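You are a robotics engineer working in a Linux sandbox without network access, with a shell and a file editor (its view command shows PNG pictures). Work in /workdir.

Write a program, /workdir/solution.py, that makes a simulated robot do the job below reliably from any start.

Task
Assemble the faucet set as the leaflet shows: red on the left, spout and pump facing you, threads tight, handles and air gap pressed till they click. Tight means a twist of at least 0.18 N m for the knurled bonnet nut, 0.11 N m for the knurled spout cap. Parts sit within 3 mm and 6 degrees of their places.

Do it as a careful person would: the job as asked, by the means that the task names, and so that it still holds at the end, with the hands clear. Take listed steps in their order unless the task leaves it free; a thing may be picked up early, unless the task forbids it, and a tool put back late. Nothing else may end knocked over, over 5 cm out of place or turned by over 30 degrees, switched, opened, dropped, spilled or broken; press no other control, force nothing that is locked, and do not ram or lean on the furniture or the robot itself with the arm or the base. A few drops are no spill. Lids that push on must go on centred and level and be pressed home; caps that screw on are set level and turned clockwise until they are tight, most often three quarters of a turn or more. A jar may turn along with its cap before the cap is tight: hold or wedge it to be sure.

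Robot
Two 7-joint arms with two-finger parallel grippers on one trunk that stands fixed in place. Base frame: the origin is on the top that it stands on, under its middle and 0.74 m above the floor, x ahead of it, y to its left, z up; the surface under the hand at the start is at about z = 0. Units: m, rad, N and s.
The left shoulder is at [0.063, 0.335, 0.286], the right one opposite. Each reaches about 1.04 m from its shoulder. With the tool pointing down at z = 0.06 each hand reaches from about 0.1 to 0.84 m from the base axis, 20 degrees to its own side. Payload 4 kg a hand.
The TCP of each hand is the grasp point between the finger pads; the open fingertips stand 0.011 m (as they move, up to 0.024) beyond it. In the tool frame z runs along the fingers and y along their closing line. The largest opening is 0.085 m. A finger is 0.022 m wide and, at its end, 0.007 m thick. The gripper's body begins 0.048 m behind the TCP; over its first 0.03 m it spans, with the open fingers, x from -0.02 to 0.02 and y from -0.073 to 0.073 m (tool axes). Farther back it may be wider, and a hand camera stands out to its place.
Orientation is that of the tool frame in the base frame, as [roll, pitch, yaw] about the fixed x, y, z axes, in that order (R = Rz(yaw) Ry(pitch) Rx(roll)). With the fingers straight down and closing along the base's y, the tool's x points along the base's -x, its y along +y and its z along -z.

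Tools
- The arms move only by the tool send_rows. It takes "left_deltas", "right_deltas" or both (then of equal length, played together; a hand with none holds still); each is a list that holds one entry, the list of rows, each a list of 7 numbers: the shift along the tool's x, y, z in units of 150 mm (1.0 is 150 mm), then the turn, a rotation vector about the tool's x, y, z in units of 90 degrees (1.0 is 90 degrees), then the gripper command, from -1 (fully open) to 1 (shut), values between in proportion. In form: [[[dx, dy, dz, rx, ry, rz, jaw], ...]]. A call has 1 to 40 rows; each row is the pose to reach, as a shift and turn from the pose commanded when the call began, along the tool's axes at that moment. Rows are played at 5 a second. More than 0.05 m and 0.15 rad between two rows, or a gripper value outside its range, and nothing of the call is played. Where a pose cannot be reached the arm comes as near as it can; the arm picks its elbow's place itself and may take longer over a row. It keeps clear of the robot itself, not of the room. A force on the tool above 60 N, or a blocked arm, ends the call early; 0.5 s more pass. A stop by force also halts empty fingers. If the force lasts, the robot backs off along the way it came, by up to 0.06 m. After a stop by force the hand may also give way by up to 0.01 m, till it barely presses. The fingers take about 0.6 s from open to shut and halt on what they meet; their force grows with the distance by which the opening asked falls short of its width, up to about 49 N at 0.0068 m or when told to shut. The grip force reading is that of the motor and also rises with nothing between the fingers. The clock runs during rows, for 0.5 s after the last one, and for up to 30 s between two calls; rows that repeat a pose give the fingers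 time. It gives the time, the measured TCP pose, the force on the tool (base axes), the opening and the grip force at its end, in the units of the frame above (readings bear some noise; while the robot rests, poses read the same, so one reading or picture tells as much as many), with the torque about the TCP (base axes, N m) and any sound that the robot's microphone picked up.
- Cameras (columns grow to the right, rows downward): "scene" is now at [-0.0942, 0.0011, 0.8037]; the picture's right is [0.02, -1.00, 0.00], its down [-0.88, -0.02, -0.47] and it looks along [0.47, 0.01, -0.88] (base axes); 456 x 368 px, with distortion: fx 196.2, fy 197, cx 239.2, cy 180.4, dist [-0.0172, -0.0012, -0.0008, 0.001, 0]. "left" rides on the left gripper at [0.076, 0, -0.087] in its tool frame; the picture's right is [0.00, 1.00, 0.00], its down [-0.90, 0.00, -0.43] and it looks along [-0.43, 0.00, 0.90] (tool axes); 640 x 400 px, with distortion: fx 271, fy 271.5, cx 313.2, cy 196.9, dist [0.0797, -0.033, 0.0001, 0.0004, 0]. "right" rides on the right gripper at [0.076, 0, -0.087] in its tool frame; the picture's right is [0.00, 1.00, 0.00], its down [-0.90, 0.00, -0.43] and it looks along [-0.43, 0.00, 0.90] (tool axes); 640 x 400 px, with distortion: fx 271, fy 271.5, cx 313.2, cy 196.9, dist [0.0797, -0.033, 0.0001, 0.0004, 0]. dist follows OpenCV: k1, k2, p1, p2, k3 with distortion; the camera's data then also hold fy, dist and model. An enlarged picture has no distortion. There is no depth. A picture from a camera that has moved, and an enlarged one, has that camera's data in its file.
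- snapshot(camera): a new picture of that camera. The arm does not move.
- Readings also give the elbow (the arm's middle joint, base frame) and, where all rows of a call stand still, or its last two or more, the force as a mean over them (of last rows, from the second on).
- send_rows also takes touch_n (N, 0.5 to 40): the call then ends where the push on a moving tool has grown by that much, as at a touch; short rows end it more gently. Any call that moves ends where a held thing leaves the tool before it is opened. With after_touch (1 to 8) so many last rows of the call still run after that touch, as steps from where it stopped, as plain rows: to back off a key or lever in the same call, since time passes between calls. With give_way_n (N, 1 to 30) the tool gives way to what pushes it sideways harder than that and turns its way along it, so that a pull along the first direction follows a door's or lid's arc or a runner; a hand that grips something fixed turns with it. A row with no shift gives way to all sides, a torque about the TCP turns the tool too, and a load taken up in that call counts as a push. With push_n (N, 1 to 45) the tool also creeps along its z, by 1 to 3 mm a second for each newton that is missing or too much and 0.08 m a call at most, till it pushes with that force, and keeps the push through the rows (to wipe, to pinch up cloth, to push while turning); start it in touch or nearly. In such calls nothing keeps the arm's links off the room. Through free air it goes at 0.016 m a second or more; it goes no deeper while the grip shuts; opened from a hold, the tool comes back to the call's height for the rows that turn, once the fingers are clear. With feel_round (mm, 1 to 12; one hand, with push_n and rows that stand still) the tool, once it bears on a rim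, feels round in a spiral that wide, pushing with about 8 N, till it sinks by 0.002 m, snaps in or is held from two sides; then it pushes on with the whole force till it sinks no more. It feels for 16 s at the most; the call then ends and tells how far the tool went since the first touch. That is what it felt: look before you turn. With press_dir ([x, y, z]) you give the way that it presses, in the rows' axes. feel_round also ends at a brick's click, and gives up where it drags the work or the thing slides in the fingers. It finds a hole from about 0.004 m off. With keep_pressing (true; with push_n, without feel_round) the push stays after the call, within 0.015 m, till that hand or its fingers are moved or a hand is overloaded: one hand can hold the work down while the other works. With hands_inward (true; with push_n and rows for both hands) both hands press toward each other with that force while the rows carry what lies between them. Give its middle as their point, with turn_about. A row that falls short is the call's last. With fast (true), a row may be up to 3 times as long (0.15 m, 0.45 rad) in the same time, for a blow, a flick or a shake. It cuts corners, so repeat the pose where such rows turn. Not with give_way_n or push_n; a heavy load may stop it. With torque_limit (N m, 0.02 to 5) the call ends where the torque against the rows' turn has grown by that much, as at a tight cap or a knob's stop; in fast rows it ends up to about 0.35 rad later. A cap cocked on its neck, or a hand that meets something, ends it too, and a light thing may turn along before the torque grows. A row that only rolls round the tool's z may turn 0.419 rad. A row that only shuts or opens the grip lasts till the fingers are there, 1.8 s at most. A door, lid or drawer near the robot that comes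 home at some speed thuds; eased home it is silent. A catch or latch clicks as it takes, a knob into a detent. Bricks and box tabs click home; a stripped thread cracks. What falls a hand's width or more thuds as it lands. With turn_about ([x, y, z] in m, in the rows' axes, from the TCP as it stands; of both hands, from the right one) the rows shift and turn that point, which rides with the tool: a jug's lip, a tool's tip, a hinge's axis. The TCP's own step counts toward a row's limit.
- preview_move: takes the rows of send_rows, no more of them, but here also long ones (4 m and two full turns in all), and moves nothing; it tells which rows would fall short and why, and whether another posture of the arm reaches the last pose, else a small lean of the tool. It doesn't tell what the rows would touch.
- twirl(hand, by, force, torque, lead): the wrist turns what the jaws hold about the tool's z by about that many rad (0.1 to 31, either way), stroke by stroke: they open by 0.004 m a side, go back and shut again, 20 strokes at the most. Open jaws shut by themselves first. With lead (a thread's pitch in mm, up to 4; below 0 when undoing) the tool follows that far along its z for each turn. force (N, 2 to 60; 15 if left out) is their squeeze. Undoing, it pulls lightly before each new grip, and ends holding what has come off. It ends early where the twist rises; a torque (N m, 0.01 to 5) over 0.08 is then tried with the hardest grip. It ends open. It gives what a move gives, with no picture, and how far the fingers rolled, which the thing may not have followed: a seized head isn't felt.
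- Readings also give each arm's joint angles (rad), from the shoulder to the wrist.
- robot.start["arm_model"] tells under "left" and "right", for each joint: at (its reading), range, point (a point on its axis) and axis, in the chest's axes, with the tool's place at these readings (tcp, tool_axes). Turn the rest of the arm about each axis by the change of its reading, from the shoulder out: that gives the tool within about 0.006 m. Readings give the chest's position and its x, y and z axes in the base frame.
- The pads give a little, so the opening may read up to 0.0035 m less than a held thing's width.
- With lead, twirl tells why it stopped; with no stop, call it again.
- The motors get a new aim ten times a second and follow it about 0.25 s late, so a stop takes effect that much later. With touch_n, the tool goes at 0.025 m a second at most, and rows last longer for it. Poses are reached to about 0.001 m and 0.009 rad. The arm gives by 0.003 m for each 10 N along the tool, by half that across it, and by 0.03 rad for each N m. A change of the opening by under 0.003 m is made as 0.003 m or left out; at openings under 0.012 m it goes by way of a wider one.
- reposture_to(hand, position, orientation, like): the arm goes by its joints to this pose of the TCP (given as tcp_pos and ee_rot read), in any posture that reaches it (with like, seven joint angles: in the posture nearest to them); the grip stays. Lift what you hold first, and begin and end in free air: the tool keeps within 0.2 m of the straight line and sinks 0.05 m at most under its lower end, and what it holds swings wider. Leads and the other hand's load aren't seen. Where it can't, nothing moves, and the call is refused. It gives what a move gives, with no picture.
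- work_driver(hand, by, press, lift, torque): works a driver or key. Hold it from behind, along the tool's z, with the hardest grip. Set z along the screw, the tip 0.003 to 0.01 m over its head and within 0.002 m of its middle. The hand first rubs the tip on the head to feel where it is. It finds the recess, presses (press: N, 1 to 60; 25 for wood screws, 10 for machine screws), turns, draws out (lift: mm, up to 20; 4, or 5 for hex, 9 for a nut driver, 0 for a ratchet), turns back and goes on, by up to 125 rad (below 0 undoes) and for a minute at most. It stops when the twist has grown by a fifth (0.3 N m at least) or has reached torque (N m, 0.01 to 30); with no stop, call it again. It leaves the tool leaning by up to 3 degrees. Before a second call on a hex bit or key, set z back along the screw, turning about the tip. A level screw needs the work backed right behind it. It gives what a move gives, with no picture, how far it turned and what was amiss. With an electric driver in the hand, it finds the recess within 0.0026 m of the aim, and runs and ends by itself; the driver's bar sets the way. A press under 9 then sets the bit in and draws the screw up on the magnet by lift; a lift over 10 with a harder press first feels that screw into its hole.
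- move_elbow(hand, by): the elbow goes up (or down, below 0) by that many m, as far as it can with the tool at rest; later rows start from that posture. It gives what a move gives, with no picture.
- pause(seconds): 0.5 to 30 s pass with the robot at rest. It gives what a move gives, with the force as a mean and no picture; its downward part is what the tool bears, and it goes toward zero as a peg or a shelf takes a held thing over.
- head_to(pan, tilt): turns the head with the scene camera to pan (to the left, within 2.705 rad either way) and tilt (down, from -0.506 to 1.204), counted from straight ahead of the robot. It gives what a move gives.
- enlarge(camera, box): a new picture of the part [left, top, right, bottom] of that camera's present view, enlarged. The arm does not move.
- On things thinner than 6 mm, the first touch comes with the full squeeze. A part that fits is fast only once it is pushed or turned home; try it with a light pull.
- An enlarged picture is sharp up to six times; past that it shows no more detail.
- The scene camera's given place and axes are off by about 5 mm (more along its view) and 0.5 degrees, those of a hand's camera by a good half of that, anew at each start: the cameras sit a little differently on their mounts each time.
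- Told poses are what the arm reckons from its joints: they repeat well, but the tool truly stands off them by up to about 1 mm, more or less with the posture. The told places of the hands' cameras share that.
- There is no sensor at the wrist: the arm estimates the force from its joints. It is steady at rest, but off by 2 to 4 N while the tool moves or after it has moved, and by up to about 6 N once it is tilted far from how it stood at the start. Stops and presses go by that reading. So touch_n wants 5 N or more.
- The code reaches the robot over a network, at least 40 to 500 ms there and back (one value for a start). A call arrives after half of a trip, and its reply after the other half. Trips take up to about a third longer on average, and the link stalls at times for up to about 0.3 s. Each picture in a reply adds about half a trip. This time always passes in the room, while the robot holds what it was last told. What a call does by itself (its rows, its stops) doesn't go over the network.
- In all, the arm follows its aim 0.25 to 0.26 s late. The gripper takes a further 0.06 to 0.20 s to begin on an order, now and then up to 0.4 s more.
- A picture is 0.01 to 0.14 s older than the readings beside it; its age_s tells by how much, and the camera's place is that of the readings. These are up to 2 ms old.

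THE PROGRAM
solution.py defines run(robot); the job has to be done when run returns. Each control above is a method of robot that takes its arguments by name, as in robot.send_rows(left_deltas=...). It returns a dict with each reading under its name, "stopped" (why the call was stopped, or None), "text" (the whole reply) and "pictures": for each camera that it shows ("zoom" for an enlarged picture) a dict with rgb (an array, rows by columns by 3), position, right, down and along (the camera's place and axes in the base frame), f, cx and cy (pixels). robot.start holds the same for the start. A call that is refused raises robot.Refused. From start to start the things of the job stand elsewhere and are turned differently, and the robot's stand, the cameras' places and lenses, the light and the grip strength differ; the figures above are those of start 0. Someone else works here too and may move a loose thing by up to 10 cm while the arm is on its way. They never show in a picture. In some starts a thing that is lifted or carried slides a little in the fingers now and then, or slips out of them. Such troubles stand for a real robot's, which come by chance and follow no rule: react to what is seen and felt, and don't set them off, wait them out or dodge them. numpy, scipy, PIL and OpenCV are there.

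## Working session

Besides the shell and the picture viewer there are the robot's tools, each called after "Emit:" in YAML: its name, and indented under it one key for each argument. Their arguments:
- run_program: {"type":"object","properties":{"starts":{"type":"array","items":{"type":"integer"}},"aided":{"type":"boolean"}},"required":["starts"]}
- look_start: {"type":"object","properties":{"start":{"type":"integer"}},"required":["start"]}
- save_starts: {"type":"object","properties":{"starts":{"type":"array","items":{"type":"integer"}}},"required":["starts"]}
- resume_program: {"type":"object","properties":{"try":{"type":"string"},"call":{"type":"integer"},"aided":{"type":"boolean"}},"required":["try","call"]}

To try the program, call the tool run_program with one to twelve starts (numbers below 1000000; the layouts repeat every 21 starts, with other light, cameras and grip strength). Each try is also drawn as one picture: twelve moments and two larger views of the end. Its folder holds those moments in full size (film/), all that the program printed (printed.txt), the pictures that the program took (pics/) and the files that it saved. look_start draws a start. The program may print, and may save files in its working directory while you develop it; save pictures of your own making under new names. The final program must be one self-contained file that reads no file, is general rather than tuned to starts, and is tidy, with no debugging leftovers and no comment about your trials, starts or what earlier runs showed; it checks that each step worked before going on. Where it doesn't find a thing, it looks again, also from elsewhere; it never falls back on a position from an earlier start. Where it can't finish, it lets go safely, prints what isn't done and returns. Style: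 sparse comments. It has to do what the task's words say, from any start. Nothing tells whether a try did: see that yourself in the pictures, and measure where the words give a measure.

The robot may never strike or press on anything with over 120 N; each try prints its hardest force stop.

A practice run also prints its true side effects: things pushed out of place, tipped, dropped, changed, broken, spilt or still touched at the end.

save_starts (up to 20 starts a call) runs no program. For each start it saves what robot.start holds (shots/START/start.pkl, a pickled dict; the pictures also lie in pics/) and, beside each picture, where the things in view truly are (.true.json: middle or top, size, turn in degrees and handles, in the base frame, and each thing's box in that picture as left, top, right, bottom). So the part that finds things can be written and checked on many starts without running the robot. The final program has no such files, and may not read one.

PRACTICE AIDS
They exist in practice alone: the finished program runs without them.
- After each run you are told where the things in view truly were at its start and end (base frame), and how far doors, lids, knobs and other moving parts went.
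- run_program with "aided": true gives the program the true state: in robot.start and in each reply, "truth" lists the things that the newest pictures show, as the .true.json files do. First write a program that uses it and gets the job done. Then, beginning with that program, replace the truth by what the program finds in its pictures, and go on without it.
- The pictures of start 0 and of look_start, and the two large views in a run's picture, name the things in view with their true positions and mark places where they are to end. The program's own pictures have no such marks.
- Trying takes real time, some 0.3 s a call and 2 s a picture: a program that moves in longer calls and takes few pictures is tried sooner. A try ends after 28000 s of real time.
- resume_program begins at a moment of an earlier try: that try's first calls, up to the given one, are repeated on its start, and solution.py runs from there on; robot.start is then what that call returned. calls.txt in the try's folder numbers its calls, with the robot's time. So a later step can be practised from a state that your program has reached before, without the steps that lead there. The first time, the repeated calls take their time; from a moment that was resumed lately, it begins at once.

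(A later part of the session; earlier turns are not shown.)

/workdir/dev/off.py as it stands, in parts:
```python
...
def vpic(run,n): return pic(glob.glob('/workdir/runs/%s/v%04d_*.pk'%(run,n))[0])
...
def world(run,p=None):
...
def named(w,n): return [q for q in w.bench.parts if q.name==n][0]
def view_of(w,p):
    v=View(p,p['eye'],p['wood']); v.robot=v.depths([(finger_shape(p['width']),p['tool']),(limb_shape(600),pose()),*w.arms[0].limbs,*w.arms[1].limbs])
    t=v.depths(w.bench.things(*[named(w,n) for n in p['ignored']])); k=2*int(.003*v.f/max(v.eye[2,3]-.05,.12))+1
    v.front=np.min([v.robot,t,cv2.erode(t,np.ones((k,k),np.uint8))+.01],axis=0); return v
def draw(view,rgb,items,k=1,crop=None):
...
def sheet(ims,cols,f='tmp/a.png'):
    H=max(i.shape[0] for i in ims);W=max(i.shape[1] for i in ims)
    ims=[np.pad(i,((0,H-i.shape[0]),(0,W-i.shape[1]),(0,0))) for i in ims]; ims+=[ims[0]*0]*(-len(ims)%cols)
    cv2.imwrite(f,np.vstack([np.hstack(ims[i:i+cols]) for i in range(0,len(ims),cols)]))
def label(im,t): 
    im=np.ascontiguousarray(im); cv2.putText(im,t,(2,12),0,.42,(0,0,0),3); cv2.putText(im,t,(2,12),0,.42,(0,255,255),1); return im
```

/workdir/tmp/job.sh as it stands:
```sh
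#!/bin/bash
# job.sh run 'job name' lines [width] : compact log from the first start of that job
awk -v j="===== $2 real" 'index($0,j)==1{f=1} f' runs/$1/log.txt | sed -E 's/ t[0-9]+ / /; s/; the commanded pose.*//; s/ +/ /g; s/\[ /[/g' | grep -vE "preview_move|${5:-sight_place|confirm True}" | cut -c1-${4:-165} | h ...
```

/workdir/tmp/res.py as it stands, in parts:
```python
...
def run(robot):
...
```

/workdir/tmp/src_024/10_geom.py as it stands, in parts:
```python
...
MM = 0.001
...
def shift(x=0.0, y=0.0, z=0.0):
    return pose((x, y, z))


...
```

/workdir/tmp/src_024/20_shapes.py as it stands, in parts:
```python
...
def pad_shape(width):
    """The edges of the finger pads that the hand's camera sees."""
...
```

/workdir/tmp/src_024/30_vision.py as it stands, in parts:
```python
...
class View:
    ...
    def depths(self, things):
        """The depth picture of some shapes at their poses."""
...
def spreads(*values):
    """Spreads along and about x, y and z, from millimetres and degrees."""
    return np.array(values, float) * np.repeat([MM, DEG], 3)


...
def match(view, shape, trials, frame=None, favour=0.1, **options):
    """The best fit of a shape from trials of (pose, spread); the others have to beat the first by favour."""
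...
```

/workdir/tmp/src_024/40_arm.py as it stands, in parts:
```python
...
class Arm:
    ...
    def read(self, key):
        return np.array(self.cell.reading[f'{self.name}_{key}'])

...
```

Emit:
resume_program:
  try: "024_start124"
  call: 662
  aided: true

```text
start 124: the program ran to its end; ended at 1608 s after 1 calls; force stops 0; side effects: none; picture: runs/032_start124/film.png
truly, at the start (base frame, m): hot cartridge middle [0.244, 0.072, 0.032], turned -154.0 degrees; cold cartridge middle [0.464, -0.107, 0.032], turned -31.0 degrees; deck plate middle [0.147, -0.092, 0.01], turned 61.0 degrees; swivel spout middle [0.436, -0.485, 0.056], turned -90.0 degrees; soap pump collar middle [0.471, -0.039, 0.018], turned 139.0 degrees; soap pump middle [0.509, 0.355, 0.009], turned 173.0 degrees; knurled bonnet nut middle [0.562, 0.336, 0.009], turned 122.0 degrees; hot faucet handle middle [0.49, 0.148, 0.034], turned -120.0 degrees; cold faucet handle middle [0.426, -0.415, 0.034], turned -77.0 degrees; knurled spout cap middle [0.38, -0.668, 0.012], turned 49.0 degrees; air gap cap middle [0.284, 0.298, 0.009], turned -145.0 degrees; air gap cover middle [0.186, -0.332, 0.023], turned -17.0 degrees; leaflet middle [0.672, -0.131, 0.133], turned -82.0 degrees
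truly, at the end (base frame, m): deck plate middle [0.365, -0.101, 0.094], turned -89.0 degrees; swivel spout middle [0.283, -0.1, 0.151], turned -90.0 degrees; soap pump collar middle [0.36, 0.072, 0.095], turned -113.0 degrees; soap pump middle [0.382, 0.082, 0.114], turned 123.0 degrees; hot faucet handle middle [0.365, 0.0, 0.139], turned 0.0 degrees; cold faucet handle middle [0.365, -0.201, 0.139], turned -90.0 degrees; knurled spout cap middle [0.365, -0.1, 0.181], turned -139.0 degrees; air gap cover middle [0.365, -0.278, 0.111], turned 29.0 degrees; leaflet middle [0.672, -0.131, 0.133], turned -82.0 degrees; pocket screw box middle [0.5, 0.46, 0.038], turned 5.0 degrees
1 pause _run_module_as_main [408. 100. 165.] [-0.89, -0.45, 0.0] w52 | -113.0 35 [0.067, 0.124] | 123.0 31 [0.044, 0.184]
```

```bash
cd /workdir; grep -E "^    > (55[0-9]|59[0-3]) " runs/024_start133/log.txt | sed -E 's/row [0-9]+(, [0-9]+){3,}/rows../' | cut -c1-230 | sed -n '1,7p;11,14p'; tmp/job.sh 024_start132 'spout cap' 26 190 'sight_place'; tmp/job.sh 024_start138 'pump collar' 40 170 'sight_place|confirm'
```

```text
    > 550 preview_move carry lay_down left hand would fall short: row 1, 2 (row 1: joint 6 at its end (1 is at the shoulder); short by 0.017 m and 0.0 rad; another posture of the arm reaches the last pose)
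    > 551 preview_move carry lay_down left hand would fall short: row 1 (row 1: joint 6 at its end (1 is at the shoulder); short by 0.017 m and 0.0 rad; another posture of the arm reaches the last pose)
    > 552 preview_move carry lay_down left hand would fall short: row 1 (row 1: joint 6 at its end (1 is at the shoulder); short by 0.017 m and 0.0 rad; another posture of the arm reaches the last pose)
    > 553 preview_move carry lay_down left hand would fall short: row 1, 2 (row 1: joint 6 at its end (1 is at the shoulder); short by 0.017 m and 0.0 rad; another posture of the arm reaches the last pose)
    > 554 preview_move carry lay_down left hand would fall short: rows.. (row 1: joint 6 at its end (1 is at the shoulder); short by 0.017 m and 0.0 rad; another pos
    > 555 preview_move carry lay_down left hand would fall short: rows.. (row 1: joint 6 at its end (1 is at the shoulder); short by 0.017 m and 0.0 rad; no clear posture reaches the last pose f
    > 556 preview_move carry lay_down left hand would fall short: rows.. (row 1: joint 6 at its end (1 is at the shoulder); short by 0.017 m and 0.0 rad; no clear posture reaches the last pose f
    > 590 preview_move carry lay_down left hand would fall short: rows.. (row 1: joint 6 at its end (1 is at the shoulder); short by 0.017 m and 0.0 rad; no clear posture reaches the last pose f
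    > 591 preview_move carry lay_down left hand would fall short: row 1, 2 (row 1: joint 6 at its end (1 is at the shoulder); short by 0.017 m and 0.0 rad; another posture of the arm reaches the last pose)
    > 592 preview_move carry lay_down left hand would fall short: rows.. (row 1: joint 6 at its end (1 is at the shoulder); short by 0.017 m and 0.0 rad; no clear posture reaches the last pose f
===== spout cap real 1136
383 confirm True like 0.99 0.98 1.00 w8.6 #0 / 0.30 0.33 1.00 w-1.0 #0 / 0.26 0.09 0.87 w-0.7 #0 err[-1.7 -3.4 -0. ] lean 0/0
387 confirm True like 0.97 0.99 1.00 w7.0 #0 / 0.27 0.04 0.94 w-0.6 #0 / 0.30 0.00 0.79 w-0.4 #0 err[-1.4 -3.2 -0. ] lean 0/0
387 approach right w36 open 50 tilt 30 cost 1.3 0.4 seats True at [185.8 -399.6 27.7] slide [0. 0. 0.]
389 reach_in miss [0.6 -0.5 -0.5]
393 load w37.0 moved [-11.8 0.5 -6.4] [-0.2 -31.1 -0.1] like 0.69 1.00 0.97 w1.7 #6 / 0.69 1.00 0.97 w1.6 #0 err[-4.9 2.9 11.4] lean 31/1
397 load w37.0 moved [9.1 1.6 7.8] [-0.2 33. -0.8] like 0.98 0.96 0.96 w5.4 #3 / 0.99 0.96 0.96 w5.9 #0 err[-0.7 -3.3 -1.9] lean 33/31
401 load w37.0 moved [2.2 1.2 -0.2] [-0.3 0. -0.5] like 0.97 0.98 0.95 w5.7 #2 / 0.97 0.98 0.95 w5.7 #0 err[-4.5 -1.7 -1.4] lean 0/2
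405 load w37.0 moved [-0. -0. 0.] [0. 0. 0.] like 0.94 0.99 0.95 w5.9 #0 err[-4.1 -1. -1.6] lean 0/2
 > 407 send_rows play line stopped in row 6 (right hand): touch
 feel went [0.6 0. -6.9] tip 183.3 foot 178.5 F [0.9 0.4 1.9] [-25. 10. 35.]
 push went [0.1 0. -0.1] tip 183.2 foot 178.4 F [0.1 -1.3 9.3] [-19. 21. 39.]
409 load w37.0 moved [-0. -0. 0.] [0. 0. 0.] like 0.93 0.99 0.95 w6.0 #0 err[-3.5 -1.1 -1.6] lean 0/2
411 peck True
 > 412 send_rows play line stopped in row 2 (right hand): touch
 feel went [0.5 0.3 -2.5] tip 178.8 foot 174.0 F [2.8 1.1 2.6] [-28. 18. 51.]
 push went [0. 0.1 -0.1] tip 178.7 foot 173.9 F [1.4 -0.9 10. ] [-28. 23. 55.]
414 load w37.0 moved [-1.6 0.4 1.1] [0.3 -23.8 -0.3] like 0.96 0.99 0.94 w4.6 #4 / 0.96 0.99 0.94 w4.5 #0 err[-4.4 0. -2.3] lean 24/25
414 sink True tilt 32 off [-2.2 3.5 5.9] F [1.4 -0.9 10. ] TRUE [2. -6. 188.] yaw 160.0 tilt 25 z [0.166, 0.209]
421 inspect False like 0.75 1.00 1.00 w6.9 #1 / 0.00 0.83 1.00 w-0.2 #0 off [0. 0. 5.] lean 0.0 yaw -27.6 TRUE [2. -6. 188.] yaw 160.0 tilt 25 z [0.166, 0.209]
!!!!! 421 spout cap it does not sit right
===== spout cap real 1207
427 confirm True like 0.82 0.95 1.00 w5.8 #1 / 0.00 0.00 0.00 w-0.1 #0 / 0.00 0.00 0.00 w-0.1 #0 err[-3.3 -2.6 -1.9] lean 2/25
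431 confirm True like 0.97 0.96 1.00 w5.1 #2 / 0.00 0.00 0.00 w-0.1 #0 / 0.00 0.00 0.00 w-0.1 #0 err[-1.6 -3. 0.1] lean 18/25
431 approach right w36 open 50 tilt 18 cost 0.5 0.9 seats True at [369.1 39.3 200.8] slide [0. 0. 0.]
433 reach_in miss [-0.5 0.3 -0.4]
===== pump collar real 1394
483 approach left w40 open 54 tilt 0 cost 0.0 0.3 seats True at [563.9 463.6 43.3] slide [0. 0. 0.]
485 reach_in miss [0.4 0. -0.6]
489 load w39.6 moved [-0.1 0. 0.3] [0. -0.5 0. ] like 0.99 1.00 0.99 w10.1 #0 err[-0.5 -0.6 -0.6] lean 0/0
493 load w39.6 moved [-0. 0.5 -0.3] [-0.1 0.1 -0. ] like 0.99 1.00 0.99 w9.7 #1 err[-1.5 -1.4 -0.3] lean 0/0
497 load w39.6 moved [0. -0. 0.] [0. 0. 0.] like 0.96 1.00 0.98 w9.2 #0 err[-0.6 -0.4 -0.1] lean 0/1
 > 499 send_rows play line stopped in row 5 (left hand): touch
 feel went [0. -1.2 -5.4] tip 104.2 foot 83.5 F [1. -0.9 2.8] [20. 20. -22.]
 push went [0.2 0. -0.1] tip 104.1 foot 83.4 F [-0.4 0. 9.8] [17. 25. -23.]
501 load w39.6 moved [0. -0. 0.] [0. 0. 0.] like 0.95 1.00 0.95 w8.7 #0 err[-1.6 -0.7 -0.6] lean 0/1
504 peck True
 > 505 send_rows play line stopped in row 3 (left hand): touch
 feel went [0. 0.3 -1.2] tip 101.8 foot 81.1 F [-0.5 0. 0.7] [9. -13. -6.]
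 push went [0.1 -0.6 0. ] tip 101.8 foot 81.1 F [-2.6 3.7 9.7] [6. -10. -8.]
507 load w39.6 moved [1. -0.2 -1. ] [-0.4 12. 0.1] like 0.97 1.00 0.93 w8.5 #2 / 0.97 1.00 0.94 w8.5 #0 err[-1.7 -1.6 0.1] lean 12/12
508 load w39.6 moved [0. 0. 0.] [0. 0. 0.] like 0.97 1.00 0.94 w8.4 #0 err[-1.7 -1.6 0.1] lean 12/12
510 load w39.6 moved [0. 0. 0.] [0. 0. 0.] like 0.99 1.00 0.99 w9.2 #0 err[-1.5 -1.2 0.3] lean 12/12
510 sink False tilt 0 off [-1.4 -4.5 30.8] F [-0.9 0.9 -0.9] TRUE [0. 177. 114.] yaw -130.0 tilt 12 z [0.091, 0.137]
514 load w39.6 moved [0. -0.4 1. ] [0.1 -0.3 0.1] like 0.98 1.00 0.99 w9.5 #1 err[0.3 0.7 -0.2] lean 0/0
518 load w39.6 moved [0.1 -0.2 -1. ] [-0. 0.2 0. ] like 0.97 0.99 0.99 w9.4 #1 err[-0.7 0.4 -0.2] lean 0/0
522 load w39.6 moved [0. -0. 0.] [0. 0. 0.] like 0.91 0.99 0.99 w8.7 #0 err[-0.6 1.2 -0.1] lean 0/0
526 load w39.6 moved [0. -0. 0.] [0. 0. 0.] like 0.94 0.99 0.99 w9.3 #0 err[-0.4 0.9 -1. ] lean 0/0
 > 530 send_rows play line stopped in row 4 (left hand): touch
 feel went [0.3 0.8 -2.1] tip 103.4 foot 84.0 F [-0.5 1.1 1.5] [-5. 2. 16.]
 push went [0.2 0.1 -0.1] tip 103.3 foot 83.9 F [-1.7 2.1 8.6] [-16. 7. 14.]
532 load w39.6 moved [0. -0. 0.] [0. 0. 0.] like 0.98 1.00 0.99 w9.7 #0 err[-1. 0.5 -0.1] lean 0/0
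535 peck True
 > 536 send_rows play line stopped in row 3 (left hand): touch
 feel went [-0.2 0.6 -1. ] tip 101.2 foot 81.8 F [-0.5 0.6 2.6] [10. 14. -6.]
 push went [0.2 -0.5 0.2] tip 101.4 foot 82.0 F [-1.7 1.6 8.5] [0. 14. -10.]
538 load w39.6 moved [-0.5 0.5 -0. ] [0.3 -8.3 -0.1] like 0.98 1.00 0.98 w9.6 #1 err[-0.5 -0.2 -0.9] lean 9/8
539 load w39.6 moved [0. -0. 0.] [0. 0. 0.] like 0.97 1.00 0.98 w9.6 #0 err[-0.5 -0.2 -0.9] lean 9/8
541 load w39.6 moved [0. -0. 0.] [0. 0. 0.] like 0.99 1.00 0.99 w10.0 #0 err[-0.1 -0.2 -0.5] lean 8/8
541 sink False tilt 12 off [0.2 -2.2 21.7] F [0.7 0.5 0.3] TRUE [0. 178. 112.] yaw 48.0 tilt 8 z [0.09, 0.134]
!!!!! 541 pump collar it does not go on
545 load w39.6 moved [0. -0. 0.] [0. 0. 0.] like 0.92 1.00 0.99 w8.1 #0 err[-1.2 -0.8 -0.2] lean 0/0
 > 546 send_rows play line stopped in row 22 (left hand): touch
548 lay_down 
===== pump collar real 1551
556 approach left w40 open 54 tilt 0 cost 0.0 0.0 seats True at [171.4 -135.4 43.6] slide [0. 0. 0.]
```

```bash
cd /workdir && cat > tmp/l2.py <<'EOF'
import re,glob,numpy as np
rows=[]
for f in glob.glob('runs/02[0-4]_*/log.txt'):
    job=''
    for l in open(f):
        if l.startswith('====='): job=l[6:l.index(' real')]
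        m=re.match(r'(\d+) load w\S+ moved \[(.*?)\] \[(.*?)\]\s+like (.*?) err\[(.*?)\] lean (\d+)/(\d+)',l)
        if m:
            mv,rv,err=[np.array(m.group(i).split(),float) for i in (2,3,5)]
            e,c,s,w,_=m.group(4).split(' / ')[-1].split()
            rows.append((float(w[1:]),float(e),float(s),job,f[5:17],m.group(1),np.linalg.norm(mv),np.linalg.norm(rv),np.linalg.norm(err),int(m.group(6)),int(m.group(7))))
big=[r for r in rows if r[7]>5 or r[6]>4]
print(len(rows),len(big))
for r in sorted(big):
    if r[0]<4.3 or abs(r[9]-r[10])>4: print('w%.1f e%.2f s%.2f %s %s %s mv%.0f rot%.0f err%.0f lean %d/%d'%r)
print('weak unchanged',[(r[0],r[3][-5:],abs(r[9]-r[10])) for r in sorted(rows) if r[0]<3 and r not in big])
EOF
python3 tmp/l2.py
```

```text
1501 50
w0.4 e0.48 s0.44 soap pump 024_start133 814 mv10 rot35 err18 lean 35/1
w0.5 e0.50 s1.00 deck plate 023_start107 142 mv31 rot41 err17 lean 41/0
w1.4 e0.66 s0.99 spout cap 023_start112 418 mv6 rot43 err6 lean 43/1
w1.4 e0.72 s1.00 spout cap 024_start136 356 mv6 rot43 err6 lean 43/0
w1.6 e0.69 s0.97 spout cap 024_start132 393 mv13 rot31 err13 lean 31/1
w2.2 e0.71 s0.95 spout cap 024_start141 290 mv3 rot18 err4 lean 18/0
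w2.2 e0.80 s0.97 spout cap 024_start143 312 mv14 rot31 err13 lean 31/0
w2.5 e0.81 s1.00 spout cap 024_start124 301 mv5 rot33 err2 lean 33/0
w2.5 e0.86 s0.98 spout cap 024_start132 453 mv4 rot32 err5 lean 32/6
w3.1 e0.87 s0.97 spout cap 024_start132 437 mv3 rot15 err5 lean 33/31
w3.2 e0.83 s1.00 spout cap 024_start132 447 mv5 rot10 err1 lean 10/13
w3.6 e0.99 s0.96 spout cap 024_start132 441 mv1 rot10 err6 lean 10/7
w3.7 e0.97 s1.00 spout cap 024_start132 472 mv4 rot28 err2 lean 27/29
w3.8 e0.84 s0.42 soap pump 023_start113 688 mv2 rot6 err5 lean 6/1
w4.0 e0.80 s0.41 soap pump 023_start115 800 mv4 rot8 err6 lean 8/1
w4.1 e0.91 s0.42 soap pump 023_start116 702 mv2 rot6 err5 lean 6/1
w4.1 e0.94 s0.98 spout cap 024_start124 305 mv4 rot33 err3 lean 33/33
w4.8 e0.82 s0.94 air gap cap 024_start143 441 mv3 rot8 err3 lean 8/0
w5.0 e0.94 s0.46 soap pump 024_start142 622 mv3 rot6 err6 lean 6/0
w5.1 e0.71 s0.66 deck plate 023_start114 140 mv5 rot5 err5 lean 5/0
w5.7 e0.84 s0.92 hot bonnet nut 024_start132 249 mv6 rot18 err7 lean 18/0
w6.6 e0.91 s0.92 hot bonnet nut 024_start132 261 mv5 rot7 err6 lean 7/0
weak unchanged [(0.6, 't cap', 3), (1.1, 't cap', 40), (2.0, ' pump', 0), (2.5, ' pump', 0), (2.5, 't cap', 34), (2.5, 't cap', 34), (2.8, 't cap', 0), (2.8, 'ollar', 0)]
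```

```bash
cd /workdir && cat > tmp/s5.py <<'EOF'
import sys
exec(open('dev/off.py').read())
ims=[]
for a in sys.argv[2:]:
    if '_start' in a: run=a; continue
    p=vpic(run,int(a)); w=world(run,p); part=named(w,p['load']); v=view_of(w,p); T=p['tool']@(p['held'] if p['shown'] is None else p['shown'])
    m=match(v,part.shape,[(T,spreads(1.5,.5,1.5,.4,1,.7))],p['tool']@shift(z=.008))
    ims.append(label(draw(v,p['rgb'],[(part.shape,m.pose)],1,330),'%s %s e%.2f w%.1f'%(run[9:],a,m.edge,m.weight)))
sheet(ims,int(sys.argv[1]))
EOF
python3 tmp/s5.py 4 024_start136 356 024_start143 312 024_start124 301 024_start141 290
```

```text
(no output)
```

View /workdir/tmp/a.png

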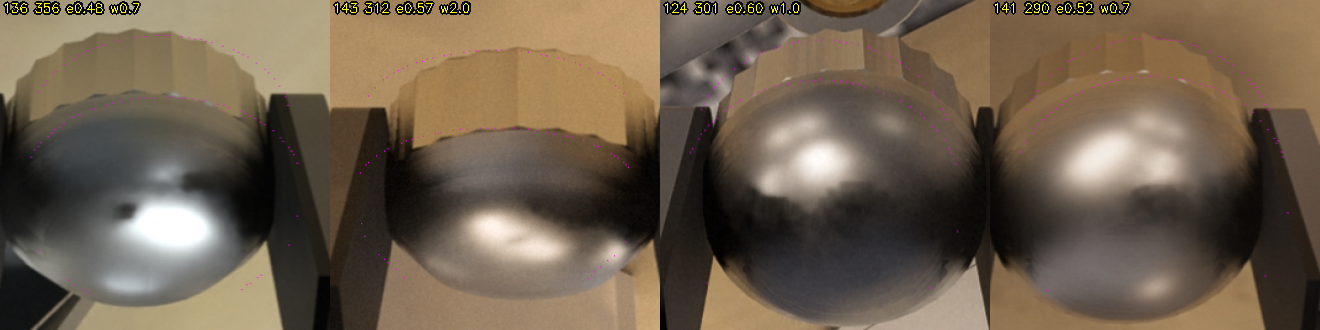

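```bash
cd /workdir && cat > tmp/s6.py <<'EOF'
import sys
exec(open('dev/off.py').read())
ims=[]
for a in sys.argv[2:]:
    if '_start' in a: run=a; continue
    p=vpic(run,int(a)); w=world(run,p); part=named(w,p['load']); v=view_of(w,p); v.front=v.depths([]); T=p['tool']@(p['held'] if p['shown'] is None else p['shown'])
    im=draw(v,p['rgb'],[(part.shape,T),(pad_shape(p['width']),p['tool'],(0,255,0))],2)
    ims.append(label(cv2.resize(im,(640,400),interpolation=cv2.INTER_AREA),'%s %s w%.1f held y %.1f'%(run[9:],a,p['width']/MM,p['held'][1,3]/MM)))
sheet(ims,int(sys.argv[1]))
EOF
python3 tmp/s6.py 2 024_start136 356 360 024_start141 290 298; grep -h find_mount runs/024_start{136,141,143,124}/log.txt; tmp/job.sh 024_start136 'spout cap' 9 170 sight_place
```

```text
15 t40 find_mount left [ 3.7  3.2 -1.8] [-0.3  0.4 -0.3] 0.98
42 t104 find_mount right [-2.3 -0.7 -3.6] [ 0.1  0.2 -0.5] 0.96
14 t36 find_mount left [-1.6  0.5  0.3] [0.2 0.9 1.1] 0.98
41 t100 find_mount right [-5.   2.1 -1.4] [ 0.9 -0.7 -1.7] 0.97
16 t36 find_mount left [-2.5  1.3  2.5] [ 0.1  0.9 -0. ] 0.96
43 t94 find_mount right [ 2.2  0.5 -6.2] [ 0.9  0.2 -0.3] 0.93
16 t44 find_mount left [ 2.2  1.3 -3.6] [-0.8 -0.9 -0.8] 0.99
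42 t104 find_mount right [0.  1.8 1.3] [ 0.7  0.1 -0.7] 0.97
===== spout cap real 1102
346 confirm True like 0.92 0.94 1.00 w7.8 #0 / 0.28 0.33 1.00 w-1.1 #0 / 0.23 0.23 0.93 w-1.1 #0 err[3.2 1.8 -0. ] lean 0/0
350 confirm True like 0.94 0.96 1.00 w7.9 #0 / 0.23 0.31 1.00 w-1.4 #0 / 0.26 0.15 0.78 w-0.8 #0 err[2.9 2. -0. ] lean 0/0
350 approach right w36 open 50 tilt 15 cost 0.4 0.0 seats True at [595.8 -283. 27.4] slide [0. 0. 0.]
352 reach_in miss [0.6 -0.3 -0.7]
356 load w36.9 moved [-5.7 0. -3. ] [0.1 -43.3 0. ] like 0.72 0.65 1.00 w1.5 #6 / 0.72 0.65 1.00 w1.4 #0 err[-2. 3.4 4.5] lean 43/0
360 load w36.9 moved [-1.1 -0.6 0.4] [0.3 -2.9 0.2] like 0.69 0.79 0.99 w1.2 #2 / 0.65 0.79 0.99 w1.1 #0 err[-2.8 5.4 -0.9] lean 3/43
364 load w36.9 moved [6.6 -2.4 1.9] [0.9 44.8 0.5] like 0.91 1.00 0.94 w4.8 #5 / 0.93 1.00 0.94 w4.7 #0 err[1.7 3. 0.1] lean 45/46
368 load w36.9 moved [2.7 2.2 -0.4] [-1. 2.6 -0.3] like 0.98 0.98 0.99 w5.1 #2 / 0.98 0.98 0.99 w5.1 #0 err[-0.6 1.4 0.2] lean 3/2
```

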